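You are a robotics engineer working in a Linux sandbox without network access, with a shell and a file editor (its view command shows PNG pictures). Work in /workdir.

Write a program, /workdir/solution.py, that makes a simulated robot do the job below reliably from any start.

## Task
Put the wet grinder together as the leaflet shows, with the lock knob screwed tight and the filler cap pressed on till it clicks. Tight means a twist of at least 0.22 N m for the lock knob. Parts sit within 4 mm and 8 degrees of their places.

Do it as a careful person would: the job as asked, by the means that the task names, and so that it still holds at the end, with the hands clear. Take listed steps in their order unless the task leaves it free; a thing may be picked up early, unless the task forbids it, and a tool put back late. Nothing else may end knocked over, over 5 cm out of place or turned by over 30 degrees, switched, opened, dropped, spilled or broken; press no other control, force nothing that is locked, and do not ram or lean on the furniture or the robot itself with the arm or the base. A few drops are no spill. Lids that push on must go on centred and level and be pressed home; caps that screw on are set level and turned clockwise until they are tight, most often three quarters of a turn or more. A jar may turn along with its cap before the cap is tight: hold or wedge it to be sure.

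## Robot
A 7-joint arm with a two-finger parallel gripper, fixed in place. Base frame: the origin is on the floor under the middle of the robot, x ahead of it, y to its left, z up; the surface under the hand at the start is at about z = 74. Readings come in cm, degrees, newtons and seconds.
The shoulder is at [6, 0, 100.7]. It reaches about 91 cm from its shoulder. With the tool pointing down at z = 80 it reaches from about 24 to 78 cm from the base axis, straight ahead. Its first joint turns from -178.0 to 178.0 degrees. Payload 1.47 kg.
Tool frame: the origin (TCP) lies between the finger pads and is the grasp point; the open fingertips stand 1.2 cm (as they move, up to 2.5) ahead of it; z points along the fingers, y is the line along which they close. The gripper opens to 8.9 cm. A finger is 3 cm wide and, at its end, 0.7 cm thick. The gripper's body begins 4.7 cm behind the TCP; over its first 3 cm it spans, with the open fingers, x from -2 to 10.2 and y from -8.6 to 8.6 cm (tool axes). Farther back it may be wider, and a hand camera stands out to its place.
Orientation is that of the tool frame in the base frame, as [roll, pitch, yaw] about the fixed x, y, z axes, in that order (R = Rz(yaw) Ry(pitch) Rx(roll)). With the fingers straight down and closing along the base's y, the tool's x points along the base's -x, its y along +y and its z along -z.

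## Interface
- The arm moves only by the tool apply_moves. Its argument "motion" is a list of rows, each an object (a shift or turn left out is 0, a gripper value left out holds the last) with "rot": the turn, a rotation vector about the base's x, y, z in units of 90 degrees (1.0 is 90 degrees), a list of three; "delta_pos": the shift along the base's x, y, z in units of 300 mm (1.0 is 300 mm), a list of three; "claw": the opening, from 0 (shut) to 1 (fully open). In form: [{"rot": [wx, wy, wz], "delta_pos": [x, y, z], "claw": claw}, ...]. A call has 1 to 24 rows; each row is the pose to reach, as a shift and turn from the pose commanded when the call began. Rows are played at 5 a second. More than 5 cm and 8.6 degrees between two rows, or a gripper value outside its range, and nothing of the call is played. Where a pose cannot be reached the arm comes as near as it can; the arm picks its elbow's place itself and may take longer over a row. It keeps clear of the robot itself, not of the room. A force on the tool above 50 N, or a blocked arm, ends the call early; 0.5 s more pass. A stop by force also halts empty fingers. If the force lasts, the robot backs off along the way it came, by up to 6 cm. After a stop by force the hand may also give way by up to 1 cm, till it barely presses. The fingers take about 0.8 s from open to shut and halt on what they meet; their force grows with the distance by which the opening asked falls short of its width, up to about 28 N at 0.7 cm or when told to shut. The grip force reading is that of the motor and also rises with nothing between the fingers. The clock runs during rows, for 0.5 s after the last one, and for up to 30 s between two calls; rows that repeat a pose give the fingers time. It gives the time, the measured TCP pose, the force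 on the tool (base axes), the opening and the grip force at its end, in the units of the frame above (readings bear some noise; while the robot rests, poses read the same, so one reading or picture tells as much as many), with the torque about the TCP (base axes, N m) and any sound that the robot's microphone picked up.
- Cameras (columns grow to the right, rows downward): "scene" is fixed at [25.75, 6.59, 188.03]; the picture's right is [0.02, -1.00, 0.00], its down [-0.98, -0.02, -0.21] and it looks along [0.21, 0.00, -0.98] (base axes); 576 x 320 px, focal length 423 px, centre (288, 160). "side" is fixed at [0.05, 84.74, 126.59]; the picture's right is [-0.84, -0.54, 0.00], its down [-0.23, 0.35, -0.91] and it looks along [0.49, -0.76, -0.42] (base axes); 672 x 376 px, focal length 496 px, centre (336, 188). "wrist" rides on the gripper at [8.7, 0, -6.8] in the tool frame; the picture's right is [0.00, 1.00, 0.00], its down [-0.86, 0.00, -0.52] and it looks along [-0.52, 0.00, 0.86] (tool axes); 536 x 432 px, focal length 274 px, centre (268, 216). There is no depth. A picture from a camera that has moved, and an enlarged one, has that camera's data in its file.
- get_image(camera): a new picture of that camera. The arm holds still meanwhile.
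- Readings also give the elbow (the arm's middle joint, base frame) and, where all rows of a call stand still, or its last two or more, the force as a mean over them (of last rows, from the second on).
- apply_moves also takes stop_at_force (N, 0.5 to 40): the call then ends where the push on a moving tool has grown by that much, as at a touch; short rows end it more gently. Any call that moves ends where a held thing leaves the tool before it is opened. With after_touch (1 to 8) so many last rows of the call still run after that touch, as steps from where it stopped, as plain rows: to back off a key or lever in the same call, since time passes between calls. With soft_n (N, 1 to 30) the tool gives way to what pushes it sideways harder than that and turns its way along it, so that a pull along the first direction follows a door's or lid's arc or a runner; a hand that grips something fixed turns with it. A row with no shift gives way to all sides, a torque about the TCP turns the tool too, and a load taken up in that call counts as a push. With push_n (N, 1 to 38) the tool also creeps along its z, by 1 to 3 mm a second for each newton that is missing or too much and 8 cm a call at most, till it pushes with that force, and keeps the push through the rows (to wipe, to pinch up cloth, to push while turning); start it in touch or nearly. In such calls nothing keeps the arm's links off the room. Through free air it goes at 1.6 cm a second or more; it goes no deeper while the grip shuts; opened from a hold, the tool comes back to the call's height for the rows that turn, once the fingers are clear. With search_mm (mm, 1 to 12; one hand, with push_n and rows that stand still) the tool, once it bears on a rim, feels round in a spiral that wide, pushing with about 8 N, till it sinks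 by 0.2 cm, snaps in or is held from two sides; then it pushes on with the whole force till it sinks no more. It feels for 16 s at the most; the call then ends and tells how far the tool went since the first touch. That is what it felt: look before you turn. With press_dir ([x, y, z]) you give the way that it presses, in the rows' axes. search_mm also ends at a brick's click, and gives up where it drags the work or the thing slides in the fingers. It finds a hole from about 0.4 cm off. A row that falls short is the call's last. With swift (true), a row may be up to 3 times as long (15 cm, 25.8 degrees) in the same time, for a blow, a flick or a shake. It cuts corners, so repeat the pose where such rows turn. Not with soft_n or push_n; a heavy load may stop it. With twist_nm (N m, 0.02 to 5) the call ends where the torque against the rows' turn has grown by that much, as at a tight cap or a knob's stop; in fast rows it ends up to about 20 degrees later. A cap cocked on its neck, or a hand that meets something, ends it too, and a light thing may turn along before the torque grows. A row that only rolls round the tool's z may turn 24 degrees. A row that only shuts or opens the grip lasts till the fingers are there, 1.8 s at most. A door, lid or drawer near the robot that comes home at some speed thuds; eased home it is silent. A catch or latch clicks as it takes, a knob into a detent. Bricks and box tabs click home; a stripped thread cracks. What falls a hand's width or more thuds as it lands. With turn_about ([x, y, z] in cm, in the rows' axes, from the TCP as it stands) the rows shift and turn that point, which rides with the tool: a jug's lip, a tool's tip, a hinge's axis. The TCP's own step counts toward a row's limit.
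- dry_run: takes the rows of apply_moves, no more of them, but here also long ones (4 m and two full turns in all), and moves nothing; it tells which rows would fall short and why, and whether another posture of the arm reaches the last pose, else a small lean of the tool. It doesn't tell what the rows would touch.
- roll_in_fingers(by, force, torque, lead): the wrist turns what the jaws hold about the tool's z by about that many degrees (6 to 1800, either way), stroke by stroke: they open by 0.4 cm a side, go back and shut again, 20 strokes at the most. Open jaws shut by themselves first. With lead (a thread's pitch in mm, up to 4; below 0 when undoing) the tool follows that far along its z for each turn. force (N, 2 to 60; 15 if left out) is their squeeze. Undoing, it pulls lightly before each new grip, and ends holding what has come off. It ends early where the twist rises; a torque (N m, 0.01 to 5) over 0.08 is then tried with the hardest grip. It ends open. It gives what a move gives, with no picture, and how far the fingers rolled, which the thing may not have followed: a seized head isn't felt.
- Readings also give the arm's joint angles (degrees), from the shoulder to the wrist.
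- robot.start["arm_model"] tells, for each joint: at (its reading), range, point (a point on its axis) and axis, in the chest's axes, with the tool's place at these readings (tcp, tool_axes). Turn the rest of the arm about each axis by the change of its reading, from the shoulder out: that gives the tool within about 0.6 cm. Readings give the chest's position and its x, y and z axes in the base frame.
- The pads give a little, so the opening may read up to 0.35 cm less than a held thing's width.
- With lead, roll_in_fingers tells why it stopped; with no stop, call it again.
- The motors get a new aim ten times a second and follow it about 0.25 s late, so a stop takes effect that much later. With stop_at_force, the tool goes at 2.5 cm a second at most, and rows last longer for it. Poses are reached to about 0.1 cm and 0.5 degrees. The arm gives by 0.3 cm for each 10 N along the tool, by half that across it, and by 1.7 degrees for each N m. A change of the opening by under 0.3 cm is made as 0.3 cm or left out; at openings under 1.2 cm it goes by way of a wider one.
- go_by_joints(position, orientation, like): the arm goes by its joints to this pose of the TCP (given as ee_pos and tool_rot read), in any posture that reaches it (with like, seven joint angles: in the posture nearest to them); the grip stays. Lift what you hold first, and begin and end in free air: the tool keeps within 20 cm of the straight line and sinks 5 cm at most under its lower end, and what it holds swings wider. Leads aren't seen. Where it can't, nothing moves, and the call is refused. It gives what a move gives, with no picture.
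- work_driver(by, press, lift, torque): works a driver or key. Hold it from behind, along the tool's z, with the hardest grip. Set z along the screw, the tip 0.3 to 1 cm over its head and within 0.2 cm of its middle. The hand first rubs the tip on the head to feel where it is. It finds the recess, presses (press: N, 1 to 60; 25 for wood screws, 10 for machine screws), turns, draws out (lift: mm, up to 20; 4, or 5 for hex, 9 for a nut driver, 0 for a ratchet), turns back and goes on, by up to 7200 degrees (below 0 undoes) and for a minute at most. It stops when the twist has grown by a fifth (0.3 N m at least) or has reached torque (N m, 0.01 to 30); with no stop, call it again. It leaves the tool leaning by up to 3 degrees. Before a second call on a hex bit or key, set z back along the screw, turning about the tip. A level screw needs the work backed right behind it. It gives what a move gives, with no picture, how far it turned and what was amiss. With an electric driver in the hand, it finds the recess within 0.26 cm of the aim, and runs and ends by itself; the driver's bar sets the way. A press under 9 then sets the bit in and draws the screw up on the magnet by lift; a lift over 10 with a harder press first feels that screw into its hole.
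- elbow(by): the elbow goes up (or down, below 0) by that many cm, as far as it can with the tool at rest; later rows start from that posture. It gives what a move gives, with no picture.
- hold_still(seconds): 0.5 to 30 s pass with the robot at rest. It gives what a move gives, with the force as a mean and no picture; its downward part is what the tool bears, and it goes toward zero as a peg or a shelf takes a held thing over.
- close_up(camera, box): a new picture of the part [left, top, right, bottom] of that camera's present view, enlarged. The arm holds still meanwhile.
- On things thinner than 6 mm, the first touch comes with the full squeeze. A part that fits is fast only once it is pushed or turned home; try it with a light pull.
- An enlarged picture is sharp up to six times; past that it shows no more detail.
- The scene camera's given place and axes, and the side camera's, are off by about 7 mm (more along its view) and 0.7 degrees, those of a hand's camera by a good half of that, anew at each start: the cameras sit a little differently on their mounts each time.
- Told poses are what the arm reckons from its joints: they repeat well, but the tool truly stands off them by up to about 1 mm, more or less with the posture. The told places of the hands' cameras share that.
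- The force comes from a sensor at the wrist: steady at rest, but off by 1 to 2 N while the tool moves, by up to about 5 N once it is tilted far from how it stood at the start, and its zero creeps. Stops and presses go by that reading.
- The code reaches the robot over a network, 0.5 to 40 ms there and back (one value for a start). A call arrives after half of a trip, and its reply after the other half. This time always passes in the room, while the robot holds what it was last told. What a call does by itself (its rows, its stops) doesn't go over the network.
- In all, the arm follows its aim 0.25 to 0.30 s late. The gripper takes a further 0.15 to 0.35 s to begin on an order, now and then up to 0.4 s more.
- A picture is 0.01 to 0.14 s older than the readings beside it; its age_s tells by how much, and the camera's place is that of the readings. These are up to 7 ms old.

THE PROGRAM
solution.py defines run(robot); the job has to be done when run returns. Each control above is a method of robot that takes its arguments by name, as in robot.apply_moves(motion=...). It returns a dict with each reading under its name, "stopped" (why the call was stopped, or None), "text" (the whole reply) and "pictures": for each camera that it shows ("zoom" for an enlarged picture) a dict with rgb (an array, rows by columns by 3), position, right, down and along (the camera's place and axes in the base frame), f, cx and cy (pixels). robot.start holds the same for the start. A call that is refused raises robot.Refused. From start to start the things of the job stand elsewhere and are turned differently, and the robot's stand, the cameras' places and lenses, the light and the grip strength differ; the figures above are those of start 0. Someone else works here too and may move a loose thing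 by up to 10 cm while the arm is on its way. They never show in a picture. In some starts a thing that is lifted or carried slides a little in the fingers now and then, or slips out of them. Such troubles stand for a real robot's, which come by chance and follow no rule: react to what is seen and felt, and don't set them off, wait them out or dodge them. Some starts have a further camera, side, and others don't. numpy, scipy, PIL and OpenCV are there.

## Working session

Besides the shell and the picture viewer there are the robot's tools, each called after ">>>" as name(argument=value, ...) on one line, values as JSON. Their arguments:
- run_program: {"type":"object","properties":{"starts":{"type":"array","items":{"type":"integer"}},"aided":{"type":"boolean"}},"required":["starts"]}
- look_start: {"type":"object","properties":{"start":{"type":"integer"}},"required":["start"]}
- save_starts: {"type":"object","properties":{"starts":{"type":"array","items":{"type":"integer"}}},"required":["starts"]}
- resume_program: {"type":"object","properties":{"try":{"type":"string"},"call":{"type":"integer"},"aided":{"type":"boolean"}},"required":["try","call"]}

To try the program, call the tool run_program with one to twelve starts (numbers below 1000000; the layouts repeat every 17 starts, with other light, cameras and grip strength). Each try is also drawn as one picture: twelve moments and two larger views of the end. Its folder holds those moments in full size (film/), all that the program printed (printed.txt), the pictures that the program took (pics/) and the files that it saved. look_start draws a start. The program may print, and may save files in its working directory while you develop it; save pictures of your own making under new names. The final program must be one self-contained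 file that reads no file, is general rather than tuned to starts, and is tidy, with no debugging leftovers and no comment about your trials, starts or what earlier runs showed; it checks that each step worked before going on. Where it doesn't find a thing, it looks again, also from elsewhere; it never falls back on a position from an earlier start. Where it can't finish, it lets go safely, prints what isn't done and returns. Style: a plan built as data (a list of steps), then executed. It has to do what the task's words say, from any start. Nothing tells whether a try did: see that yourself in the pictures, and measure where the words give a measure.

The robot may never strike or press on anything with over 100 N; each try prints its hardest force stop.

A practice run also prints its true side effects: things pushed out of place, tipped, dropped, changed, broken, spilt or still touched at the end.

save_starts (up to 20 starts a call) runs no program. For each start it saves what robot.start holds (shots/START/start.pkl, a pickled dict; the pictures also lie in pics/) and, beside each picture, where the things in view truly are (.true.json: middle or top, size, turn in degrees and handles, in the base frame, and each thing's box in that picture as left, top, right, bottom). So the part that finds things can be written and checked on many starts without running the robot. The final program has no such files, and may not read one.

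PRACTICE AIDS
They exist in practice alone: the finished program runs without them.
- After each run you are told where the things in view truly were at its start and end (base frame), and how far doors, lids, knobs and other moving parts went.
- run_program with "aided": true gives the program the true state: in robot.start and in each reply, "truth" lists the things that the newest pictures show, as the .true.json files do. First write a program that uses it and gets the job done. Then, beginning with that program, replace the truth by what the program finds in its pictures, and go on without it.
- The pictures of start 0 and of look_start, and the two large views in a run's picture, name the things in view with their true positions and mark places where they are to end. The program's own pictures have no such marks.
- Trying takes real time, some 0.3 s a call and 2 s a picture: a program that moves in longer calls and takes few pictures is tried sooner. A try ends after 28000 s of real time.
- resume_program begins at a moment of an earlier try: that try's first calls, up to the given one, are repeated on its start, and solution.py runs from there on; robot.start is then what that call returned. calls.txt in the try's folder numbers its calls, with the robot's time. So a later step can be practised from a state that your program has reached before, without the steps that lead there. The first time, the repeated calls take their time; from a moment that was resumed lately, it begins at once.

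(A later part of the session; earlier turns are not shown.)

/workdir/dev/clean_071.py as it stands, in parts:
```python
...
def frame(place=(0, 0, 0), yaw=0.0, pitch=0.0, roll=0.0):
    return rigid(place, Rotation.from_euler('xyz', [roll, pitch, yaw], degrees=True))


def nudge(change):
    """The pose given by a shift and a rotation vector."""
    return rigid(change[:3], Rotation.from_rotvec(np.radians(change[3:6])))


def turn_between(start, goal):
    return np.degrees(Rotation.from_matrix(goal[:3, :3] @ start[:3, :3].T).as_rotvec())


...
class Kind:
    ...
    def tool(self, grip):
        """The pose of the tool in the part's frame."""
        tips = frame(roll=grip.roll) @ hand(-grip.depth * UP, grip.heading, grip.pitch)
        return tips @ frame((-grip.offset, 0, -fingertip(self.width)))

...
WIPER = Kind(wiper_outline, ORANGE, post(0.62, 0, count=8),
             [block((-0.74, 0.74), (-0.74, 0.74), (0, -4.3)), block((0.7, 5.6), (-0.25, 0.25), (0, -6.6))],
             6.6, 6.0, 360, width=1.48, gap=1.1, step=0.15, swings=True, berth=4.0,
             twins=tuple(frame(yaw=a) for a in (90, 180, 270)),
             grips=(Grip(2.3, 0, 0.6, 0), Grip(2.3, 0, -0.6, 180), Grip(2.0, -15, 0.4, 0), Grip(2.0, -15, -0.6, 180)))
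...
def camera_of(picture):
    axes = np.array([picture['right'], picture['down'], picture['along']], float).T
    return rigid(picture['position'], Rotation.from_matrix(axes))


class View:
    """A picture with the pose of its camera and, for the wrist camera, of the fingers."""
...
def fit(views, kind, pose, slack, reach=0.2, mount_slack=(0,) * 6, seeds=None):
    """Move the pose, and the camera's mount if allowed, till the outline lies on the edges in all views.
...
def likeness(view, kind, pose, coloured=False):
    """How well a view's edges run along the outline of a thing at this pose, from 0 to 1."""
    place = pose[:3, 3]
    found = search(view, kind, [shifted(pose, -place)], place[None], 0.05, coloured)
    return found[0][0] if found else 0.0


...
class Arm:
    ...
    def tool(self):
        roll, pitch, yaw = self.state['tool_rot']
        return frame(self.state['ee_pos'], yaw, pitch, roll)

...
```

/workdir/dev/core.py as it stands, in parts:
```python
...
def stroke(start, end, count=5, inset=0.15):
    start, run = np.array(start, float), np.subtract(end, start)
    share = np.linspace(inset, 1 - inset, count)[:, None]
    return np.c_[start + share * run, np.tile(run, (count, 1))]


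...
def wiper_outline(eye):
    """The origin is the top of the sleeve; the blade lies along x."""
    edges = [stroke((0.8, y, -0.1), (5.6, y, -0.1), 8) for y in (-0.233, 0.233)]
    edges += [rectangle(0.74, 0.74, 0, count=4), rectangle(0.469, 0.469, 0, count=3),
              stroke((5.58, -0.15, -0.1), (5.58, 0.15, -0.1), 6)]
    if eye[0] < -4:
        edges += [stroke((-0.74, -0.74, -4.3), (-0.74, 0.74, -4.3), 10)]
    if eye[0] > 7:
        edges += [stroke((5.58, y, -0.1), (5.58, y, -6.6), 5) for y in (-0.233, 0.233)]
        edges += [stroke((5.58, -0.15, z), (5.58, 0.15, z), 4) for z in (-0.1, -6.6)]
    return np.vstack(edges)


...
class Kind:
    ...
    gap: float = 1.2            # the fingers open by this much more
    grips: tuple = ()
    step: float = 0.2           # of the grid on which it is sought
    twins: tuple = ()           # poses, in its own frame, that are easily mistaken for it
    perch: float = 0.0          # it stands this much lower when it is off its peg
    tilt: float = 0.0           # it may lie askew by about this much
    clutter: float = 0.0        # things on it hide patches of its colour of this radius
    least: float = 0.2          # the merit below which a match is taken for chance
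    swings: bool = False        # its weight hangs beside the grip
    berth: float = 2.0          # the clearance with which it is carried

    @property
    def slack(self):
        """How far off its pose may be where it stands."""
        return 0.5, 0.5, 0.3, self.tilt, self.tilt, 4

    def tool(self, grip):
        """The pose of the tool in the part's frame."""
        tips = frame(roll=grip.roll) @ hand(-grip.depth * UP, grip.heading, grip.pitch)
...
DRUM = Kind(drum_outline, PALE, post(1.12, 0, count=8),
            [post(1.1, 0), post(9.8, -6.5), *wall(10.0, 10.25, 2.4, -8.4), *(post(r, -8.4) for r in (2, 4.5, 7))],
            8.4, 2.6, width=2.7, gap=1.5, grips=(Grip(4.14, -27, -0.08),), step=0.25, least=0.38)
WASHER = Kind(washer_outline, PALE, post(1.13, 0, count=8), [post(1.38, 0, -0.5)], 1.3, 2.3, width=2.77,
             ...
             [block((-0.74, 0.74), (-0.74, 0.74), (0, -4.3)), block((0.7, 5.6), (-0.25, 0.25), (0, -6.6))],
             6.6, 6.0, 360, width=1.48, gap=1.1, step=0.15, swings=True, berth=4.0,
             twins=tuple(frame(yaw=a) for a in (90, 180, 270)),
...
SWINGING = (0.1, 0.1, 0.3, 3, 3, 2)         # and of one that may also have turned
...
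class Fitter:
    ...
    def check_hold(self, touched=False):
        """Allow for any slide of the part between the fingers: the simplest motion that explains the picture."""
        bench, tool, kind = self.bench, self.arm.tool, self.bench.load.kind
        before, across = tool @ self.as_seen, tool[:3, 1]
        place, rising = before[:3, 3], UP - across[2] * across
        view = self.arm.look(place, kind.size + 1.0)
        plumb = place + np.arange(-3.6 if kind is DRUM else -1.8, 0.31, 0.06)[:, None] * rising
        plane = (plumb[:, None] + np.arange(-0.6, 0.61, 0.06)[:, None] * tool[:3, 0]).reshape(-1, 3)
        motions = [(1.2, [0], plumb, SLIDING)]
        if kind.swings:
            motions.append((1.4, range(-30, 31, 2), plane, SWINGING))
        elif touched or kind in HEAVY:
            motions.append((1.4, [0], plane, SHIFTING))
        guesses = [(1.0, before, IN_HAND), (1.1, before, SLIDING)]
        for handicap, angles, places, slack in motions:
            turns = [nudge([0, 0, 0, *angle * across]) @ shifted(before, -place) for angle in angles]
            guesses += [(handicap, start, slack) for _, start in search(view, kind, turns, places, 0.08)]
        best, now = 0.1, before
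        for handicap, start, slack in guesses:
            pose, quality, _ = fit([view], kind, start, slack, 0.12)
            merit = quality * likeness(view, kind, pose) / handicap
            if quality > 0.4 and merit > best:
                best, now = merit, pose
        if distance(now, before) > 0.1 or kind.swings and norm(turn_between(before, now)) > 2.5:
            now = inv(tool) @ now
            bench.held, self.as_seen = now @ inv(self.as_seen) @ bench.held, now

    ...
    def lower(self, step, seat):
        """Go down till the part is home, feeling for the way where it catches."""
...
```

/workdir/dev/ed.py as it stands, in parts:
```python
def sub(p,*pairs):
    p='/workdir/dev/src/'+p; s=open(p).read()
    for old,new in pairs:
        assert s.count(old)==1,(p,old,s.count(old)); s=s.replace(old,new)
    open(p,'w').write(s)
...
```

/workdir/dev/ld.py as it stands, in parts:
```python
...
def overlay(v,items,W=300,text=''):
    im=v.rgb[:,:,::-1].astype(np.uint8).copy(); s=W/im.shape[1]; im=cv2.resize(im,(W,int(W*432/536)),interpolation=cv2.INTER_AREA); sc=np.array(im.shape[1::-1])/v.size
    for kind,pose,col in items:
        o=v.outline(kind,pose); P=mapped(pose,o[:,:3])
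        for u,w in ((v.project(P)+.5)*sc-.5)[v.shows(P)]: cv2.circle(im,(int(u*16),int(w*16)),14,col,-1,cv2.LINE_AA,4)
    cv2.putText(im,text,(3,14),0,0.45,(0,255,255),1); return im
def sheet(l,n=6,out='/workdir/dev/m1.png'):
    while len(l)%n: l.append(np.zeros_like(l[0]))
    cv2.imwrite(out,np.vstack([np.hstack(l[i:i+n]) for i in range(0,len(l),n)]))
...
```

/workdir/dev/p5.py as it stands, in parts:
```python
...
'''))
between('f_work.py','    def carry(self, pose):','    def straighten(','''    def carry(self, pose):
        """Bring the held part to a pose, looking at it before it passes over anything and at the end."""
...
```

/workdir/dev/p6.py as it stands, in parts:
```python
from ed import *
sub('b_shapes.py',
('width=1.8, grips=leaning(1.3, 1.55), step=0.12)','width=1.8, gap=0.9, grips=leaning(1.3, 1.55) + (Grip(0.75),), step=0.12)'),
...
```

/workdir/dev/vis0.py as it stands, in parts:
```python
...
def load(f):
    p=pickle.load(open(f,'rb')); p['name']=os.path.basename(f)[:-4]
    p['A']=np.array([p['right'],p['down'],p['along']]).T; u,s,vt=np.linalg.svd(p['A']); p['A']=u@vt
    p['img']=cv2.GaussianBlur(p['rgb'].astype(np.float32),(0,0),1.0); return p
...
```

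View /workdir/dev/m1.png

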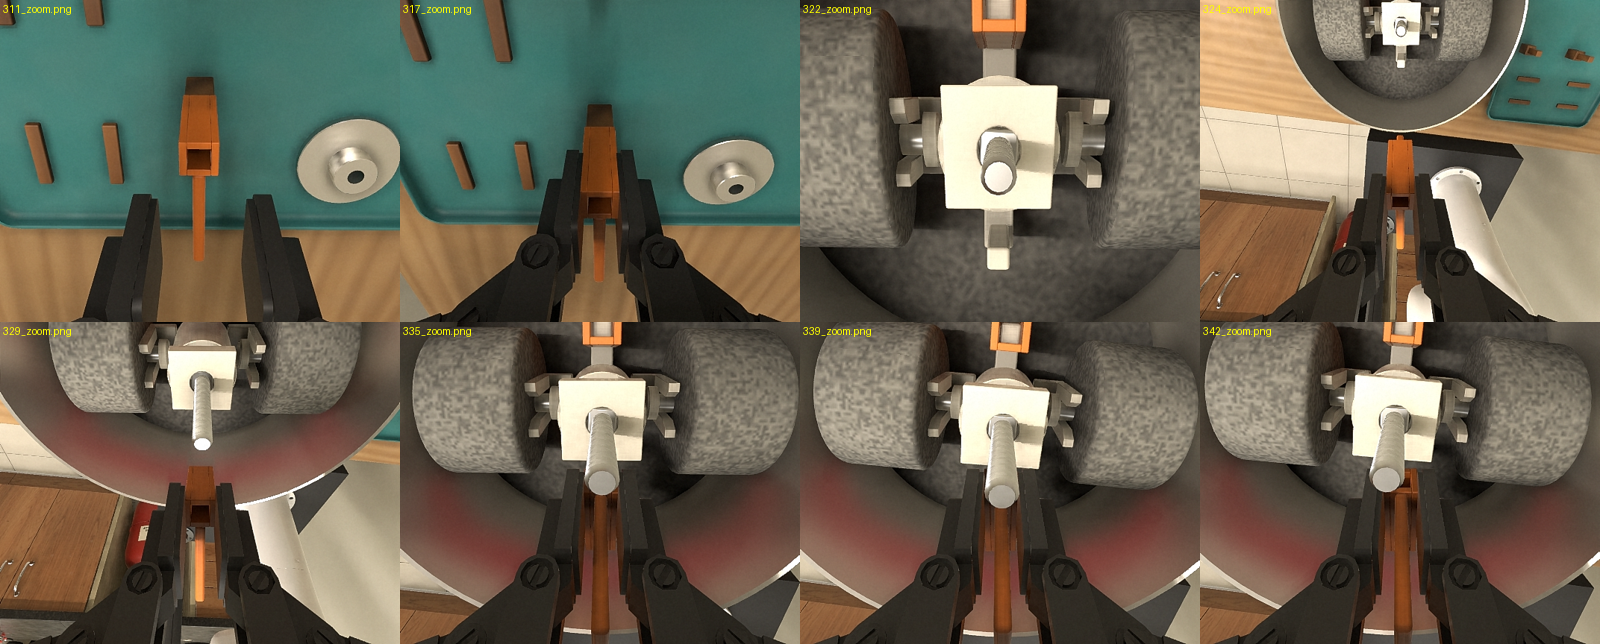

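```bash
cd /workdir/dev; python t36.py; ls ../runs/071_start154; ls ../runs/071_start154/pics | grep png | tr '\n' ' ' | cut -c700-1400; cat ../runs/071_start154/printed.txt; head -c 600 ../runs/071_start154/pics/329_zoom.json
```

```text
{'position': [29.93, -6.72, 116.89], 'right': [-0.0009, 1.0, -0.0015], 'down': [0.8557, 0.0015, 0.5175], 'along': [0.5175, -0.0007, -0.8557], 'f': 273.5, 'cx': 268.0, 'cy': 216.0, 'age_s': 0.014}
281_zoom tool [38.05 -3.77 81.13] [179.96  -0.21 -87.74] merit 0.46 shift [-0.05 -0.02  0.26] turn [0.15 1.28 0.23]
288_zoom tool [ 33.59  16.66 108.41] [179.89  -0.06   7.37] merit 0.49 shift [ 0.13 -0.02  0.31] turn [-0.11  1.41  0.2 ]
293_zoom tool [44.36 18.11 98.05] [179.88  -1.05   7.36] merit 0.62 shift [-2.42  0.01  1.47] turn [  0.04 -25.95   0.01]
317_zoom tool [ 38.41 -11.76  81.1 ] [-179.97   -0.08   92.03] merit 0.43 shift [ 0.02 -0.04  0.35] turn [ 0.04 -0.25 -0.02]
324_zoom tool [ 33.26  16.58 108.41] [-179.66    0.32    7.6 ] merit 0.49 shift [-0.07 -0.03 -0.74] turn [ 0.11 11.39 -0.1 ]
329_zoom tool [36.62 17.15 99.64] [-179.78   11.14    7.62] merit 0.42 shift [ 0.61 -0.   -1.4 ] turn [  0.11 -13.39  -0.66]
335_zoom tool [36.2  17.05 94.3 ] [-179.73  -13.79    7.5 ] merit 0.21 shift [-0.62  0.02 -1.56] turn [  0.72 -70.71  -0.81]
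339_zoom tool [36.49 17.   94.31] [-179.58  -13.1     9.41] merit 0.19 shift [ 0.41  0.04 -2.46] turn [ 0.85 59.4  -0.53]
342_zoom tool [36.19 16.62 94.26] [-179.39  -14.07    8.81] merit 0.41 shift [-0.76 -0.01 -0.6 ] turn [ 1.53 48.14 -0.51]
349_zoom tool [ 30.75  16.22 110.11] [-179.8   -13.14    7.66] merit 0.55 shift [-2.18  0.06 -1.24] turn [ 1.52 55.06 -0.58]
353_zoom tool [ 36.51  17.27 100.96] [179.83  -1.16   5.61] merit 0.29 shift [ 2.02 -0.01 -1.22] turn [ 0.2  -8.09 -0.08]
calls.txt
film
film.png
pics
printed.txt
solution.py
2_zoom.png 222_zoom.png 224_zoom.png 229_wrist.png 230_zoom.png 234_zoom.png 241_zoom.png 248_zoom.png 250_zoom.png 254_zoom.png 264_zoom.png 269_wrist.png 270_zoom.png 275_zoom.png 281_zoom.png 286_zoom.png 288_zoom.png 293_zoom.png 301_zoom.png 305_wrist.png 306_zoom.png 311_zoom.png 317_zoom.png 322_zoom.png 324_zoom.png 329_zoom.png 335_zoom.png 339_zoom.png 342_zoom.png 347_zoom.png 349_zoom.png 353_zoom.png 362_zoom.png 364_zoom.png 367_zoom.png 369_zoom.png 371_wrist.png 372_zoom.png 375_zoom.png 377_zoom.png 379_zoom.png 381_zoom.png 384_zoom.png 386_zoom.png 388_zoom.png 390_zoom.png 394_zoom.png 396_zoom.png 398_zoom.png 404_zoom.png 406_zoom.png 408_wrist.png 409_zoom.png 411_zoom.
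place second wiper: it does not sit in its place
place second wiper: not found: first wiper
place second wiper: not found: first wiper
place second wiper: not found: first wiper
place second wiper: not found: first wiper
Giving up: could not place the second wiper.  Not done: place second wiper, place pressure plate, place spring, place lock knob, tighten lock knob, place lid, place filler cap, press filler cap
{"position": [46.29, 18.44, 104.65], "right": [0.131, -0.9914, -0.0038], "down": [-0.732, -0.0993, 0.6741], "along": [-0.6686, -0.0856, -0.7386], "f": 328.3, "cx": 267.9, "cy": 172.7, "age_s": 0.04}
```

```bash
cd /workdir/runs; grep -H "SLIDE" */log.txt | grep -E "wiper" | awk -F'/log.txt:' '{print $1, $2}' | awk '$1>"045"' | sed 's/  */ /g' | cut -c1-150 | tail -50
```

```text
048_start30 SLIDE first wiper [-0. -0. 0.71] [-0.39 -1. -0.46]
049_start31 SLIDE second wiper [ 0. -0. -0.3] [ 0.06 10.1 0.17]
049_start37 SLIDE first wiper [-0.08 -0.01 0.06] [ 0.16 -0.85 -0.05]
050_start60 SLIDE second wiper [-0.51 0.03 0.31] [-0.19 10.54 0.55]
050_start60 SLIDE second wiper [0.26 0.01 0.84] [ 0.1 20.23 0.53]
050_start63 SLIDE first wiper [0.11 0.03 0.03] [-0.22 -0.85 -0.33]
052_start54 SLIDE second wiper [-0.08 -0.01 0.02] [ 0.13 2.53 -0.04]
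052_start81 SLIDE first wiper [ 0.34 -0.03 -0.17] [-0.08 1.73 -0.05]
052_start81 SLIDE first wiper [-0.19 0.01 0.08] [-0.3 0.27 0.12]
053_start85 SLIDE first wiper [ 0.08 -0. 0.1 ] [-0.26 -6.2 -0.28]
053_start88 SLIDE first wiper [0.07 0.04 0.17] [ 0.45 -4.01 -0.07]
053_start91 SLIDE first wiper [ 0.81 -0.05 1.54] [ -0.12 -19.08 0.57]
053_start91 SLIDE first wiper [0.13 0.01 0.31] [-0.19 9.69 0.29]
053_start93 SLIDE first wiper [ 0.1 -0.01 0.12] [ 0.2 -4.89 -0.02]
053_start93 SLIDE second wiper [-0.53 0.02 1.35] [-0.18 -0.04 0.05]
053_start95 SLIDE first wiper [ 0.35 -0.01 0.16] [-0.11 1.68 0.35]
053_start95 SLIDE first wiper [-0.42 0.04 0.29] [-0.55 -2.56 -0.41]
054_start94 SLIDE second wiper [-0.07 -0. -0.09] [ 0.09 1.85 -0.6 ]
055_start102 SLIDE first wiper [-0.09 -0. 0.05] [ 0.31 -0.37 0.11]
056_start101 SLIDE second wiper [-0.2 0.02 0.43] [-0.01 2.19 0.27]
057_start101 SLIDE second wiper [-0.29 0.02 0.18] [-0.02 4.7 0.05]
057_start109 SLIDE first wiper [0.23 0.03 0.09] [ 0.07 -5.47 -0.07]
057_start110 SLIDE first wiper [0.2 0.01 0.1 ] [ 0.19 -5.82 -0.17]
057_start112 SLIDE first wiper [ 0.09 -0.05 -0.06] [0.37 0.78 0.5 ]
059_start129 SLIDE first wiper [-0.03 -0.04 0.1 ] [ 0.11 -1.12 0.09]
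059_start129 SLIDE second wiper [-0.18 0.02 0.15] [0.16 2.76 0.23]
059_start131 SLIDE first wiper [ 0.02 -0.02 0.08] [-0.44 -2.64 0. ]
059_start131 SLIDE second wiper [-0.11 0.01 0.06] [-0.05 2.64 0.13]
059_start131 SLIDE second wiper [-0.18 0.02 0.1 ] [0.15 2.59 0.42]
063_start110 SLIDE second wiper [0.05 0.04 0.12] [-0.03 -4.88 -0.54]
063_start110 SLIDE first wiper [-0.24 0.02 0.89] [0.32 4.54 0.55]
064_start106 SLIDE first wiper [-0.14 -0. 0.04] [-0.25 4.44 0.34]
```

```bash
cd /workdir/runs; grep -n "close_up\|get_image" 071_start154/calls.txt | awk '{print NR, $0}' | sed -n '95,125p' | tr '\n' ';'; ls 071_start154/pics/*.png | wc -l; grep -c "close_up\|get_image" 071_start154/calls.txt; ls 071_start154/pics/*.png | awk '{print NR,$0}' | grep -E "31[17]_|32[249]_|335"
```

```text
95 344:344 666.2 s close_up;96 346:346 677.8 s close_up;97 349:349 688.4 s close_up;98 351:351 701.5 s close_up;99 353:353 713.3 s close_up;100 358:358 732.0 s close_up;101 360:360 744.0 s close_up;102 362:362 747.3 s get_image;103 363:363 747.3 s close_up;104 365:365 758.5 s close_up;105 367:367 767.0 s close_up;106 369:369 777.1 s close_up;107 371:371 787.5 s close_up;108 373:373 795.9 s close_up;109 375:375 803.8 s close_up;110 377:377 814.3 s close_up;111 379:379 825.8 s close_up;112 382:382 836.4 s close_up;113 384:384 849.8 s close_up;114 386:386 861.5 s close_up;115 391:391 880.1 s close_up;116 393:393 892.1 s close_up;117 395:395 895.4 s get_image;118 396:396 895.5 s close_up;119 398:398 906.7 s close_up;120 400:400 915.0 s close_up;121 402:402 925.1 s close_up;122 404:404 935.5 s close_up;123 406:406 943.9 s close_up;124 408:408 951.9 s close_up;125 410:410 962.3 s close_up;147
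144
75 071_start154/pics/311_zoom.png
76 071_start154/pics/317_zoom.png
77 071_start154/pics/322_zoom.png
78 071_start154/pics/324_zoom.png
79 071_start154/pics/329_zoom.png
80 071_start154/pics/335_zoom.png
```

```bash
cd /workdir/runs; grep -n "close_up\|get_image" 071_start154/calls.txt | awk '{print NR, $0}' | sed -n '71,80p'; sed -n 258,300p 071_start154/calls.txt | tr '\n' ';'
```

```text
71 268:268 489.4 s close_up
72 272:272 498.2 s close_up
73 278:278 505.6 s close_up
74 283:283 516.0 s close_up
75 285:285 517.4 s close_up
76 289:289 522.5 s close_up
77 295:295 532.2 s close_up
78 298:298 551.0 s close_up
79 301:301 561.1 s close_up
80 306:306 569.4 s close_up
258 472.0 s apply_moves;259 477.4 s apply_moves;260 479.2 s apply_moves;261 480.9 s apply_moves;262 482.3 s apply_moves;263 482.3 s close_up;264 483.8 s apply_moves;265 487.3 s apply_moves;266 489.3 s apply_moves;267 489.3 s get_image;268 489.4 s close_up;269 490.6 s apply_moves;270 494.4 s apply_moves;271 498.2 s apply_moves;272 498.2 s close_up;273 499.6 s apply_moves;274 500.6 s apply_moves;275 501.5 s apply_moves;276 504.1 s apply_moves;277 505.6 s apply_moves;278 505.6 s close_up;279 507.8 s apply_moves;280 510.6 s apply_moves;281 514.6 s apply_moves;282 515.9 s apply_moves;283 516.0 s close_up;284 517.4 s apply_moves;285 517.4 s close_up;286 519.2 s apply_moves;287 520.5 s apply_moves;288 522.5 s apply_moves;289 522.5 s close_up;290 524.7 s apply_moves;291 525.6 s apply_moves;292 526.6 s apply_moves;293 530.9 s apply_moves;294 532.2 s apply_moves;295 532.2 s close_up;296 549.8 s apply_moves;297 551.0 s apply_moves;298 551.0 s close_up;299 559.8 s apply_moves;300 561.1 s apply_moves;
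```

```bash
cd /workdir; cat > solution.py <<'E'
def run(robot):
    s=robot.start
    print({k:v for k,v in s.items() if k in('ee_pos','tool_rot','force','width','grasp_force','time_s')})
    r=robot.close_up(camera='wrist',box=[130,130,400,350])
    print([t for t in r.get('truth',[]) if 'wiper' in str(t).lower()[:80]])
    try: r=robot.close_up(camera='side',box=[200,60,500,230])
    except Exception as e: print(e)
E
```

```text
(no output)
```

>>> resume_program(try="runs/071_start154", call=287, aided=true)

```text
start 154: the program ran to its end; ended at 521 s after 2 calls; force stops 0; side effects: grinder wiper1 is still touched; picture: runs/072_start154/film.png
truly, at the start (base frame, cm): wet grinder middle [45.0, 17.9, 85.6], turned -85.0 degrees; drive ring middle [55.1, -4.4, 75.0], turned -88.0 degrees; grinder drum middle [34.5, 42.5, 79.4], turned -90.0 degrees; nylon washer middle [55.5, -15.9, 75.4], turned -88.0 degrees; roller holder middle [46.2, -6.2, 77.3], turned -88.0 degrees; roller stone middle [31.1, -5.5, 78.2], turned -88.0 degrees; batter wiper middle [38.1, -5.7, 77.7], turned -178.0 degrees; roller stone middle [31.4, -14.8, 78.2], turned -88.0 degrees; batter wiper middle [38.4, -13.7, 77.7], turned -178.0 degrees; pressure plate middle [47.0, -15.4, 75.2], turned -88.0 degrees; steel spring middle [54.8, -10.7, 75.3], turned -88.0 degrees; drum lid middle [59.9, 45.4, 77.9], turned -85.0 degrees; lock knob middle [62.6, -4.6, 75.5], turned -88.0 degrees; filler cap middle [62.6, -14.1, 75.1], turned -88.0 degrees; teal tray middle [46.3, -10.2, 76.7], turned -88.0 degrees
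truly, at the end (base frame, cm): wet grinder middle [45.0, 17.9, 85.6], turned -85.0 degrees; drive ring middle [40.1, 17.5, 82.1], turned 13.0 degrees; grinder drum middle [40.1, 17.5, 88.1], turned -115.0 degrees; nylon washer middle [40.0, 17.5, 91.3], turned 19.0 degrees; roller holder middle [40.1, 17.5, 89.5], turned -82.0 degrees; roller stone middle [40.7, 12.3, 88.3], turned -83.0 degrees; batter wiper middle [46.0, 18.3, 88.1], turned -82.0 degrees; roller stone middle [39.4, 22.5, 88.3], turned 97.0 degrees; batter wiper middle [33.0, 16.6, 104.4], turned 98.0 degrees; pressure plate middle [47.0, -15.4, 75.2], turned -88.0 degrees; steel spring middle [54.8, -10.7, 75.3], turned -88.0 degrees; drum lid middle [59.9, 45.4, 77.9], turned -85.0 degrees; lock knob middle [62.6, -4.6, 75.5], turned -88.0 degrees; filler cap middle [62.6, -14.1, 75.1], turned -88.0 degrees
{'time_s': 520.5, 'ee_pos': [36.06, 16.94, 109.49], 'tool_rot': [-179.9, 11.9, 7.6], 'force': [0.3, -0.2, 0.1], 'width': 1.47, 'grasp_force': 27.3}
[{'name': 'batter wiper', 'centre': [46.0, 18.3, 88.1], 'size': [1.5, 6.4, 6.6], 'yaw': -82.0, 'tilt': 3, 'foot_top_z': [84.6, 91.5]}, {'name': 'batter wiper', 'centre': [33.0, 16.6, 104.4], 'size': [1.5, 6.4, 6.6], 'yaw': 98.0, 'tilt': 3, 'foot_top_z': [100.9, 107.8]}]
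```

>>> resume_program(try="runs/071_start154", call=285, aided=true)

```text
start 154: the program ran to its end; ended at 518 s after 2 calls; force stops 0; side effects: grinder wiper1 is still touched; picture: runs/073_start154/film.png
truly, at the start (base frame, cm): wet grinder middle [45.0, 17.9, 85.6], turned -85.0 degrees; drive ring middle [55.1, -4.4, 75.0], turned -88.0 degrees; grinder drum middle [34.5, 42.5, 79.4], turned -90.0 degrees; nylon washer middle [55.5, -15.9, 75.4], turned -88.0 degrees; roller holder middle [46.2, -6.2, 77.3], turned -88.0 degrees; roller stone middle [31.1, -5.5, 78.2], turned -88.0 degrees; batter wiper middle [38.1, -5.7, 77.7], turned -178.0 degrees; roller stone middle [31.4, -14.8, 78.2], turned -88.0 degrees; batter wiper middle [38.4, -13.7, 77.7], turned -178.0 degrees; pressure plate middle [47.0, -15.4, 75.2], turned -88.0 degrees; steel spring middle [54.8, -10.7, 75.3], turned -88.0 degrees; drum lid middle [59.9, 45.4, 77.9], turned -85.0 degrees; lock knob middle [62.6, -4.6, 75.5], turned -88.0 degrees; filler cap middle [62.6, -14.1, 75.1], turned -88.0 degrees; teal tray middle [46.3, -10.2, 76.7], turned -88.0 degrees
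truly, at the end (base frame, cm): wet grinder middle [45.0, 17.9, 85.6], turned -85.0 degrees; drive ring middle [40.1, 17.5, 82.1], turned 13.0 degrees; grinder drum middle [40.1, 17.5, 88.1], turned -115.0 degrees; nylon washer middle [40.0, 17.5, 91.3], turned 19.0 degrees; roller holder middle [40.1, 17.5, 89.5], turned -82.0 degrees; roller stone middle [40.7, 12.3, 88.3], turned -83.0 degrees; batter wiper middle [46.0, 18.3, 88.1], turned -82.0 degrees; roller stone middle [39.4, 22.5, 88.3], turned 97.0 degrees; batter wiper middle [31.1, 16.3, 102.8], turned 98.0 degrees; pressure plate middle [47.0, -15.4, 75.2], turned -88.0 degrees; steel spring middle [54.8, -10.7, 75.3], turned -88.0 degrees; drum lid middle [59.9, 45.4, 77.9], turned -85.0 degrees; lock knob middle [62.6, -4.6, 75.5], turned -88.0 degrees; filler cap middle [62.6, -14.1, 75.1], turned -88.0 degrees
{'time_s': 517.4, 'ee_pos': [33.14, 16.54, 108.43], 'tool_rot': [-179.6, 0.4, 7.5], 'force': [0.1, -0.6, -0.1], 'width': 1.47, 'grasp_force': 27.8}
[{'name': 'batter wiper', 'centre': [46.0, 18.3, 88.1], 'size': [1.5, 6.4, 6.6], 'yaw': -82.0, 'tilt': 3, 'foot_top_z': [84.6, 91.5]}, {'name': 'batter wiper', 'centre': [31.1, 16.3, 102.8], 'size': [1.5, 6.4, 6.6], 'yaw': 98.0, 'tilt': 9, 'foot_top_z': [99.0, 106.5]}]
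```

>>> resume_program(try="runs/071_start154", call=278, aided=true)

```text
start 154: the program ran to its end; ended at 506 s after 2 calls; force stops 0; side effects: grinder wiper1 is still touched; picture: runs/074_start154/film.png
truly, at the start (base frame, cm): wet grinder middle [45.0, 17.9, 85.6], turned -85.0 degrees; drive ring middle [55.1, -4.4, 75.0], turned -88.0 degrees; grinder drum middle [34.5, 42.5, 79.4], turned -90.0 degrees; nylon washer middle [55.5, -15.9, 75.4], turned -88.0 degrees; roller holder middle [46.2, -6.2, 77.3], turned -88.0 degrees; roller stone middle [31.1, -5.5, 78.2], turned -88.0 degrees; batter wiper middle [38.1, -5.7, 77.7], turned -178.0 degrees; roller stone middle [31.4, -14.8, 78.2], turned -88.0 degrees; batter wiper middle [38.4, -13.7, 77.7], turned -178.0 degrees; pressure plate middle [47.0, -15.4, 75.2], turned -88.0 degrees; steel spring middle [54.8, -10.7, 75.3], turned -88.0 degrees; drum lid middle [59.9, 45.4, 77.9], turned -85.0 degrees; lock knob middle [62.6, -4.6, 75.5], turned -88.0 degrees; filler cap middle [62.6, -14.1, 75.1], turned -88.0 degrees; teal tray middle [46.3, -10.2, 76.7], turned -88.0 degrees
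truly, at the end (base frame, cm): wet grinder middle [45.0, 17.9, 85.6], turned -85.0 degrees; drive ring middle [40.1, 17.5, 82.1], turned 13.0 degrees; grinder drum middle [40.1, 17.5, 88.1], turned -115.0 degrees; nylon washer middle [40.0, 17.5, 91.3], turned 19.0 degrees; roller holder middle [40.1, 17.5, 89.5], turned -82.0 degrees; roller stone middle [40.7, 12.3, 88.3], turned -83.0 degrees; batter wiper middle [46.0, 18.3, 88.1], turned -82.0 degrees; roller stone middle [39.4, 22.5, 88.3], turned 97.0 degrees; batter wiper middle [38.4, -13.7, 77.7], turned -178.0 degrees; pressure plate middle [47.0, -15.4, 75.2], turned -88.0 degrees; steel spring middle [54.8, -10.7, 75.3], turned -88.0 degrees; drum lid middle [59.9, 45.4, 77.9], turned -85.0 degrees; lock knob middle [62.6, -4.6, 75.5], turned -88.0 degrees; filler cap middle [62.6, -14.1, 75.1], turned -88.0 degrees; teal tray middle [46.3, -10.2, 76.7], turned -88.0 degrees; leaflet middle [79.9, -12.5, 87.3], turned -92.0 degrees
{'time_s': 505.6, 'ee_pos': [38.33, -11.89, 81.13], 'tool_rot': [-179.9, -0.1, 92.0], 'force': [0.4, -0.1, 0.4], 'width': 1.47, 'grasp_force': 27.8}
[{'name': 'batter wiper', 'centre': [46.0, 18.3, 88.1], 'size': [1.5, 6.4, 6.6], 'yaw': -82.0, 'tilt': 3, 'foot_top_z': [84.6, 91.5]}, {'name': 'batter wiper', 'centre': [38.4, -13.7, 77.7], 'size': [1.5, 6.4, 6.6], 'yaw': -178.0, 'tilt': 0, 'foot_top_z': [74.4, 81.0]}]
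```

```bash
cd /workdir; cp dev/clean_071.py solution.py; cd dev; cat > t37.py <<'E'
from ld import *
import json
from PIL import Image
d='/workdir/runs/071_start154/pics/'
def pic(n):
    j=json.load(open(d+n+'.json')); j['rgb']=np.array(Image.open(d+n+'.png').convert('RGB')); return j
def T(p,r): return frame(p,r[2],r[1],r[0])
t0=T([38.33,-11.89,81.13],[-179.9,-0.1,92.0]); t1=T([33.14,16.54,108.43],[-179.6,0.4,7.5])
j0,j1=pic('317_zoom'),pic('324_zoom')
v0,v1=View(j0,camera_of(j0),t0,1.47),View(j1,camera_of(j1),t1,1.47)
held=inv(WIPER.tool(WIPER.grips[1]))
p0,q,_=fit([v0],WIPER,t0@held,(0.4,0.4,0.4,2,2,2),0.3); print('as seen',(inv(t0@held)@p0)[:3,3],q)
seen=inv(t0)@p0; before=t1@seen
ims=[overlay(v0,[(WIPER,p0,(0,255,0))],530,'317')]
for name,ch in (('est',(0,0,-1.1,0,11,0)),('true',(0.77,0,-1.86,0,9,0))):
    s=before@nudge(ch)
    p,q,_=fit([v1],WIPER,s,(0.2,0.1,0.3,3,3,2),0.15); rel=inv(before)@p
    print(name,rel[:3,3],turn_between(np.eye(4),rel),'q %.2f lk %.2f'%(q,likeness(v1,WIPER,p)))
    ims.append(overlay(v1,[(WIPER,p,(0,255,0))],530,name))
ims=[cv2.resize(i[60:330,190:340],None,fx=3,fy=3,interpolation=cv2.INTER_CUBIC) for i in ims]
sheet(ims,3); print(j1['rgb'].shape,j1['f'])
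E
python t37.py
```

```text
as seen [-0.12  0.12 -0.04] 0.39705882352941174
est [-0.03  0.02 -1.07] [-0.27 11.8   0.52] q 0.29 lk 0.04
true [ 0.8  -0.06 -1.85] [ 1.34  9.77 -0.21] q 0.51 lk 0.14
(432, 536, 3) 302.5
```

View /workdir/dev/m1.png

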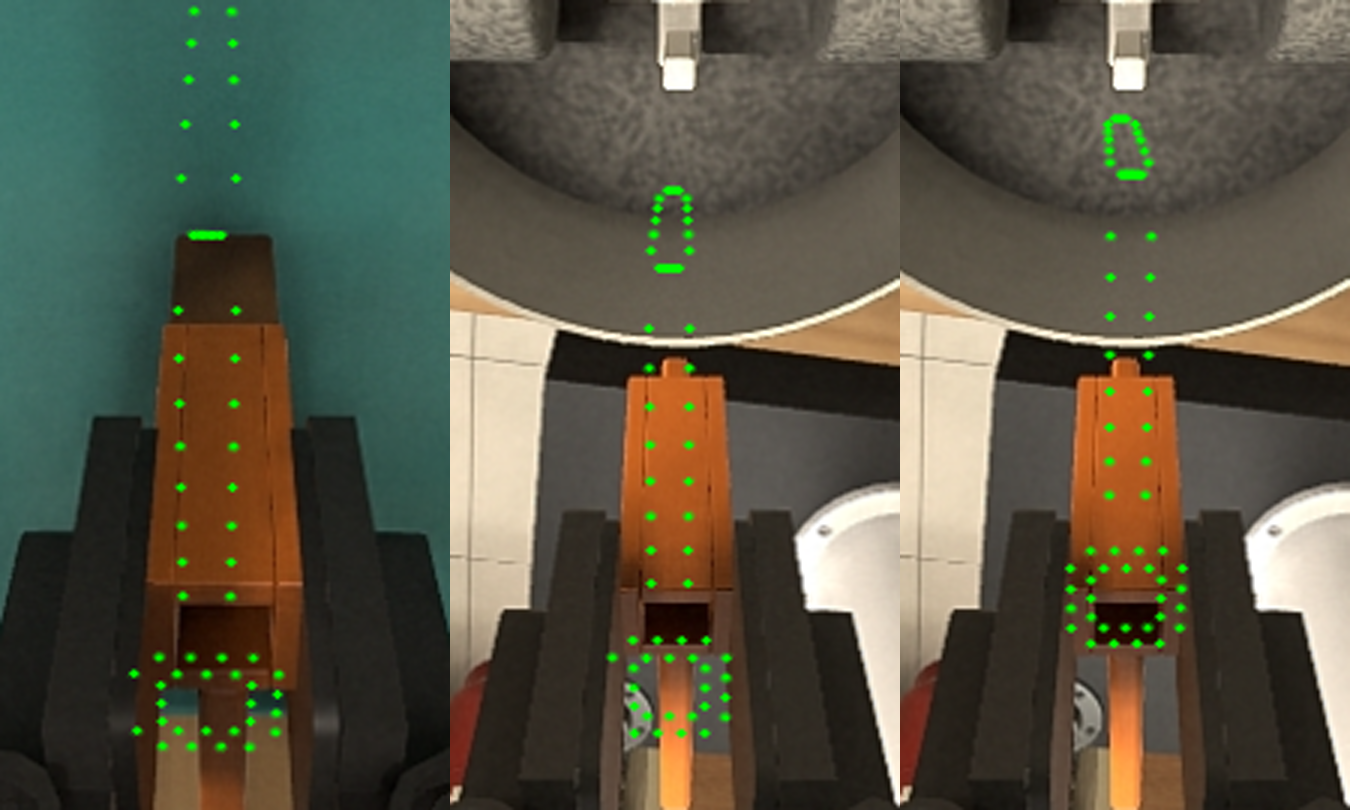

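```bash
cd /workdir/dev; sed -i 's/WIPER.grips\[1\]/WIPER.grips[0]/' t37.py; python t37.py
```

```text
as seen [-0.1   0.04  0.31] 0.9166666666666666
est [-0.08 -0.05 -1.08] [-0.12 11.83 -0.6 ] q 0.77 lk 0.57
true [ 0.79 -0.07 -1.94] [-0.07  9.25 -0.38] q 0.92 lk 0.56
(432, 536, 3) 302.5
```

View /workdir/dev/m1.png

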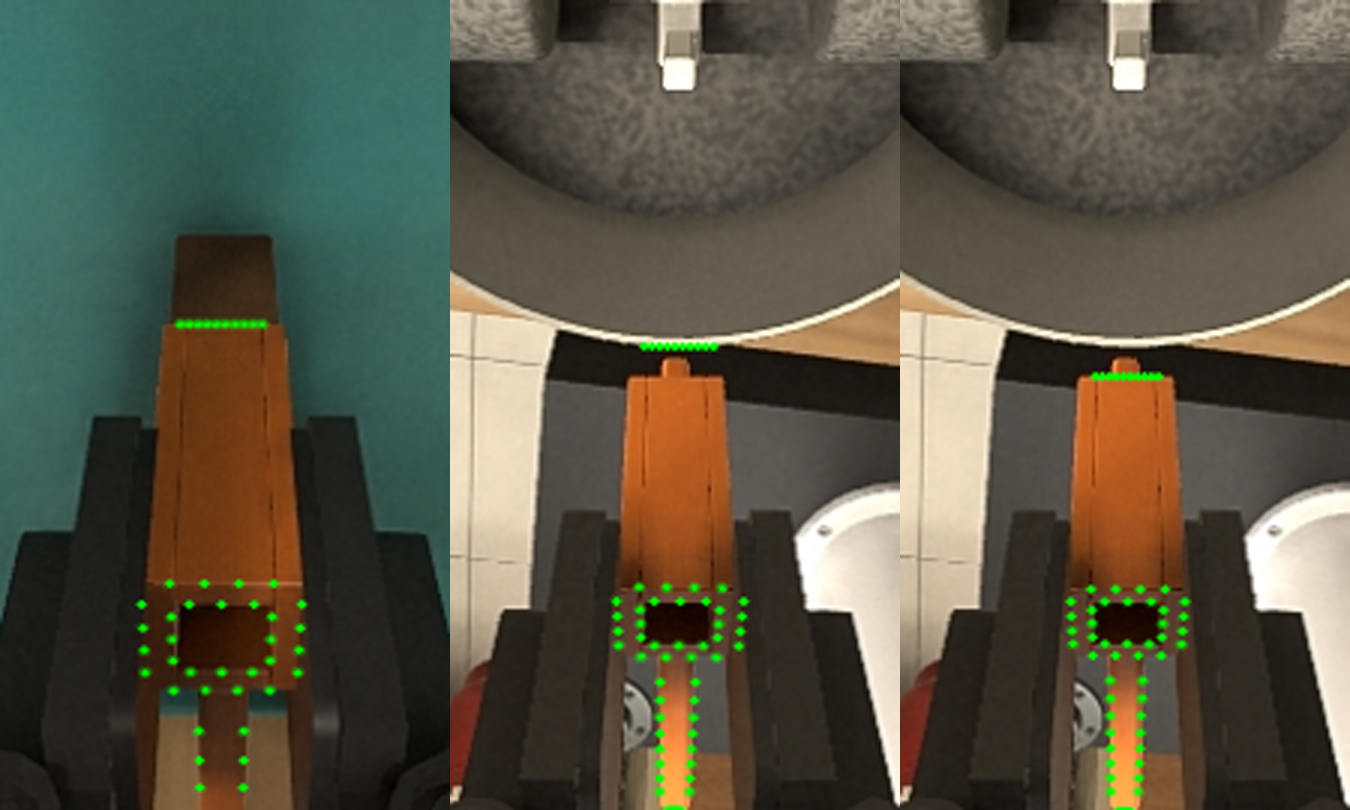

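```bash
cd /workdir/runs; for d in 05* 06* 07*; do [ -f $d/printed.txt ] && grep -H "" $d/printed.txt; done 2>/dev/null | grep -v "^07[234]" | sed 's/\/printed.txt:/ /' | grep -v "Giving up: stop" | grep -vE "^06[0-2,5-7,9]|^070" | cut -c1-130; cat ../dev/holds.py
```

```text
050_start40 place lid: it slipped out of the fingers
050_start54 place drum: it slipped out of the fingers
050_start54 place drum: the arm was stopped: stopped in row 6: the force on the tool passed its limit at 50 N (the readings are fr
050_start54 place drum: not found: drum
050_start54 place drum: not found: drum
050_start54 place drum: not found: drum
050_start54 Giving up: could not place the drum.  Not done: place drum, place nylon washer, place roller holder, align roller hold
050_start56 Giving up: there is no clear way for the hand.  Not done: place drive ring, place drum, place nylon washer, place roll
050_start56 The hand could not be drawn back: there is no clear way for the hand
050_start57 place drive ring: it slipped out of the fingers
050_start57 place drum: it is not where it was
050_start63 place drum: it slipped out of the fingers
050_start64 place second stone: there is no place to look from
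050_start64 place second stone: there is no place to look from
050_start64 place second stone: there is no place to look from
050_start64 place second stone: there is no place to look from
050_start64 place second stone: there is no place to look from
050_start64 Giving up: could not place the second stone.  Not done: place second stone, place first wiper, place second wiper, pla
051_start54 survey bench: not found: drum, lid
051_start54 place drum: it slipped out of the fingers
051_start54 place nylon washer: there is no room to grip it
051_start54 place nylon washer: there is no room to grip it
051_start54 place nylon washer: there is no room to grip it
051_start54 place nylon washer: there is no room to grip it
051_start54 place nylon washer: there is no room to grip it
051_start54 Giving up: could not place the nylon washer.  Not done: place nylon washer, place roller holder, align roller holder, 
051_start66 place drive ring: it slipped out of the fingers
051_start70 place drum: it slipped out of the fingers
051_start70 place lid: it is not where it was
051_start72 place second stone: it slipped out of the fingers
052_start54 place drum: it slipped out of the fingers
052_start54 place pressure plate: it slipped out of the fingers
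052_start76 place lock knob: it is not where it was
052_start79 place roller holder: it slipped out of the fingers
052_start81 place drive ring: it slipped out of the fingers
052_start81 place drum: it is not where it was
052_start81 place nylon washer: it slipped out of the fingers
052_start81 place pressure plate: it slipped out of the fingers
052_start81 place pressure plate: it slipped out of the fingers
052_start84 place pressure plate: the fingers did not close on it
053_start85 place drive ring: it slipped out of the fingers
053_start85 place lock knob: the fingers did not close on it
053_start86 place pressure plate: it is not where it was
053_start88 place pressure plate: the fingers did not close on it
053_start90 place lock knob: it is not where it was
053_start92 place second stone: it slipped out of the fingers
054_start94 place first stone: it does not sit in its place
054_start94 place second stone: it does not sit in its place
054_start94 place first wiper: it does not sit in its place
054_start94 place second wiper: it does not sit in its place
055_start101 place drum: it slipped out of the fingers
055_start101 place second stone: it slipped out of the fingers
055_start101 place first wiper: the arm fell short of its aim or touched something
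055_start101 place first wiper: not found: first wiper
055_start101 place first wiper: not found: first wiper
055_start101 place first wiper: not found: first wiper
055_start101 place first wiper: not found: first wiper
055_start101 Giving up: could not place the first wiper.  Not done: place first wiper, place second wiper, place pressure plate, p
055_start103 place second stone: it slipped out of the fingers
055_start104 place drum: it slipped out of the fingers
055_start106 place spring: it is not where it was
055_start108 place first stone: it slipped out of the fingers
056_start101 place drive ring: injected
056_start101 place nylon washer: injected
056_start101 place roller holder: injected
056_start101 place first stone: injected
056_start101 place second stone: injected
056_start101 place first wiper: injected
056_start101 place second wiper: injected
056_start101 place pressure plate: injected
056_start101 place spring: there is no room to grip it
056_start101 place spring: there is no room to grip it
056_start101 place spring: there is no room to grip it
056_start101 place spring: there is no room to grip it
056_start101 place spring: there is no room to grip it
056_start101 Giving up: could not place the spring.  Not done: place spring, place lock knob, tighten lock knob, place lid, place 
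056_start98 place drive ring: injected
056_start98 place nylon washer: injected
056_start98 place roller holder: injected
056_start98 place first stone: injected
056_start98 place second stone: injected
056_start98 place first wiper: injected
056_start98 place second wiper: injected
056_start98 place pressure plate: injected
056_start98 place spring: injected
056_start98 place lock knob: injected
056_start98 place lid: injected
056_start98 place filler cap: injected
057_start101 place lid: it slipped out of the fingers
057_start109 place drive ring: it slipped out of the fingers
057_start110 place drum: it slipped out of the fingers
057_start110 place lid: it slipped out of the fingers
057_start111 place roller holder: it slipped out of the fingers
057_start115 place filler cap: it is not where it was
058_start120 place drum: it slipped out of the fingers
058_start120 place spring: it is not where it was
058_start122 place drum: it is not where it was
058_start124 place lid: it is not where it was
058_start129 place second stone: it slipped out of the fingers
058_start129 place second stone: not found: second stone
058_start129 place second stone: it is not where it was
058_start129 place second stone: not found: second stone
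058_start129 place second stone: not found: second stone
058_start129 Giving up: could not place the second stone.  Not done: place second stone, place first wiper, place second wiper, pl
058_start130 place lid: not found: lid
058_start130 place lid: not found: lid
058_start130 place lid: not found: lid
058_start130 place lid: not found: lid
058_start130 place lid: not found: lid
058_start130 Giving up: could not place the lid.  Not done: place lid, place filler cap, press filler cap
058_start131 place drive ring: it slipped out of the fingers
058_start131 place drum: it is not where it was
058_start131 place second stone: it slipped out of the fingers
058_start131 place second stone: not found: second stone
058_start131 place second stone: not found: second stone
058_start131 place second stone: not found: second stone
058_start131 place second stone: it could not be measured
058_start131 Giving up: could not place the second stone.  Not done: place second stone, place first wiper, place second wiper, pl
059_start129 place drive ring: the fingers did not close on it
063_start104 place first stone: injected drop
063_start104 place second stone: injected drop
063_start105 place first stone: injected drop
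063_start105 place first stone: there is no clear way for the hand
063_start105 place first stone: there is no clear way for the hand
063_start105 place first stone: there is no clear way for the hand
063_start105 place first stone: there is no clear way for the hand
063_start105 Giving up: could not place the first stone.  Not done: place first stone, place second stone, place first wiper, plac
063_start105 The hand could not be drawn back: there is no clear way for the hand
063_start106 place drum: it slipped out of the fingers
063_start106 place first stone: the arm fell short of its aim or touched something
063_start106 Giving up: the part in the hand cannot be put down.  Not done: place first stone, place second stone, place first wip
063_start110 place drum: it slipped out of the fingers
063_start110 place first stone: the fingers met something on the way down
063_start110 place second stone: injected drop
063_start110 place second stone: it slipped out of the fingers
063_start115 place first stone: injected drop
063_start115 place second stone: injected drop
063_start116 place first stone: injected drop
063_start116 place first stone: the arm fell short of its aim or touched something
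063_start116 place first stone: there is no room to grip it
063_start116 place first stone: it could not be measured
063_start116 place first stone: it could not be measured
063_start116 Giving up: could not place the first stone.  Not done: place first stone, place second stone, place first wiper, plac
063_start116 The hand could not be drawn back: there is no clear way for the hand
064_start105 place first stone: injected drop
064_start105 place first stone: the fingers caught on something
064_start105 place first stone: the arm was stopped: stopped in row 1: the arm was blocked (arm near the robot's body); the comman
064_start105 place first stone: the arm was stopped: stopped in row 1: the arm was blocked (arm near the robot's body); the comman
064_start105 place first stone: the arm was stopped: stopped in row 1: the arm was blocked (arm near the robot's body); the comman
064_start105 Giving up: could not place the first stone.  Not done: place first stone, place second stone, place first wiper, plac
064_start105 The hand could not be drawn back: the arm was stopped: stopped in row 1: the arm was blocked (arm near the robot's bo
064_start106 place first stone: injected drop
064_start106 place first stone: it slipped out of the fingers
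064_start106 place second stone: injected drop
064_start106 place spring: it is not where it was
064_start110 place drum: it slipped out of the fingers
064_start110 place nylon washer: it slipped out of the fingers
064_start110 place roller holder: it slipped out of the fingers
064_start110 place first stone: the fingers met something on the way down
064_start110 place second stone: injected drop
064_start116 place first stone: injected drop
064_start116 place second stone: injected drop
068_start132 place pressure plate: it is not where it was
068_start133 place roller holder: it does not go on
068_start136 place drum: it is not where it was
068_start136 place lid: it slipped out of the fingers
068_start139 place drum: it slipped out of the fingers
068_start139 place first stone: it slipped out of the fingers
068_start139 place pressure plate: it is not where it was
068_start139 place lid: it slipped out of the fingers
068_start141 place nylon washer: it slipped out of the fingers
068_start143 place drum: it slipped out of the fingers
071_start144 place filler cap: the arm fell short of its aim or touched something
071_start145 place first stone: it slipped out of the fingers
071_start146 survey bench: not found: grinder
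071_start148 place lock knob: it is not where it was
071_start151 place spring: it is not where it was
071_start154 place second wiper: it does not sit in its place
071_start154 place second wiper: not found: first wiper
071_start154 place second wiper: not found: first wiper
071_start154 place second wiper: not found: first wiper
071_start154 place second wiper: not found: first wiper
071_start154 Giving up: could not place the second wiper.  Not done: place second wiper, place pressure plate, place spring, place
071_start155 place second stone: it does not sit in its place
from ld import *
import re
def holds(runs,kindname):
    """(run, pick view, [check views with a flag: touched])"""
    out=[]
    for r in runs:
        for d in sorted(glob.glob('/workdir/runs/%03d_*'%r)):
            name='%d:%s'%(r,d.split('start')[1]); cur=None; sec=None; touched=False
            for line in open(d+'/log.txt'):
                if line.startswith('>'):
                    sec=line.split()[1]; n=int(line.split()[-1])
                    if sec=='lower': touched=True
                    if sec=='check_hold' and cur: cur[2].append((n+1,touched))
                    if sec=='pick': cur=None; touched=False
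                if line.startswith('   fit') and sec=='pick': last=line
                if 'HELD' in line and last.split()[1]==kindname:
                    cur=(name,int(re.search(r'\[(\d+)\]',last).group(1)),[]); out.append(cur)
    return out
def seen0(r,i0):
    f=[x for x in fits(r) if x[1]==[i0]][-1]; v0=V(r,i0); return v0,inv(v0.tool)@f[3][0]
```

```bash
cd /workdir/dev; cat build.py ed.py; python - <<'E'
from ed import *
sub('b_shapes.py',
("""        edges += [stroke((-0.74, -0.74, -4.3), (-0.74, 0.74, -4.3), 10)]
""","""        edges += [stroke((-0.74, y, -2.6), (-0.74, y, -4.3), 4, 0.08) for y in (-0.74, 0.74)]
        edges += [stroke((-0.74, -0.74, -4.3), (-0.74, 0.74, -4.3), 10)]
"""),
("""    swings: bool = False        # its weight hangs beside the grip
""","""    swings: bool = False        # its weight hangs beside the grip
    slide: tuple = (1.8, 0.6)   # how far it may slide down and sideways in the fingers
"""),
("step=0.25, least=0.38)","step=0.25, least=0.38, slide=(3.6, 0.6))"),
("step=0.15, swings=True, berth=4.0,","step=0.15, swings=True, slide=(2.4, 1.3), berth=4.0,"))
sub('f_work.py',
("""        plumb = place + np.arange(-3.6 if kind is DRUM else -1.8, 0.31, 0.06)[:, None] * rising
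        plane = (plumb[:, None] + np.arange(-0.6, 0.61, 0.06)[:, None] * tool[:3, 0]).reshape(-1, 3)
""","""        down, sideways = kind.slide
        plumb = place + np.arange(-down, 0.31, 0.06)[:, None] * rising
        plane = (plumb[:, None] + np.arange(-sideways, sideways + 0.01, 0.06)[:, None] * tool[:3, 0]).reshape(-1, 3)
"""),
("""            motions.append((1.4, range(-30, 31, 2), plane, SWINGING))
""","""            motions += [(1.4, range(-30, 31, 2), band, SWINGING) for band in np.array_split(plane, 5)]
"""))
E
cp core.py core_old.py; python build.py dbg.py; cmp core.py core_old.py; awk 'length>120' ../solution.py | head -3
```

```text
import sys,glob
src=''.join(open(f).read() for f in sorted(glob.glob('/workdir/dev/src/?_*.py')))
src=src.rstrip('\n')+'\n'
open('/workdir/dev/core.py','w').write(src)
for extra in sys.argv[1:]: src+='\n\n'+open('/workdir/dev/'+extra).read()
open('/workdir/solution.py','w').write(src)
def sub(p,*pairs):
    p='/workdir/dev/src/'+p; s=open(p).read()
    for old,new in pairs:
        assert s.count(old)==1,(p,old,s.count(old)); s=s.replace(old,new)
    open(p,'w').write(s)
def between(p,a,b,new):
    p='/workdir/dev/src/'+p; s=open(p).read(); i=s.index(a); j=s.index(b,i) if b else len(s); open(p,'w').write(s[:i]+new+s[j:])
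core.py core_old.py differ: byte 6725, line 194
        r=self.state; extra=[l for l in r['text'].split('\n') if not l.startswith(('time_s','ee_pos','tool_rot','force:','moment','width','grasp_f','joint','elbow','chest'))]
        log('  ',r['time_s'],control[:5],len(k.get('motion',[])),{a:b for a,b in k.items() if a not in('motion','like','position','orientation')} or '',r['ee_pos'],r['tool_rot'],'F',r['force'],'M',r['moment'],'w',r['width'],r['grasp_force'],'J',np.round(r['joint angles']).astype(int)[[2,4,6]],' '.join(extra)[:200])
        log('>',name,*[getattr(x,'part',None) or getattr(x,'name','') for x in a if isinstance(x,(Step,Thing))],'calls',NCALL[0],'views',COUNT[0])
```

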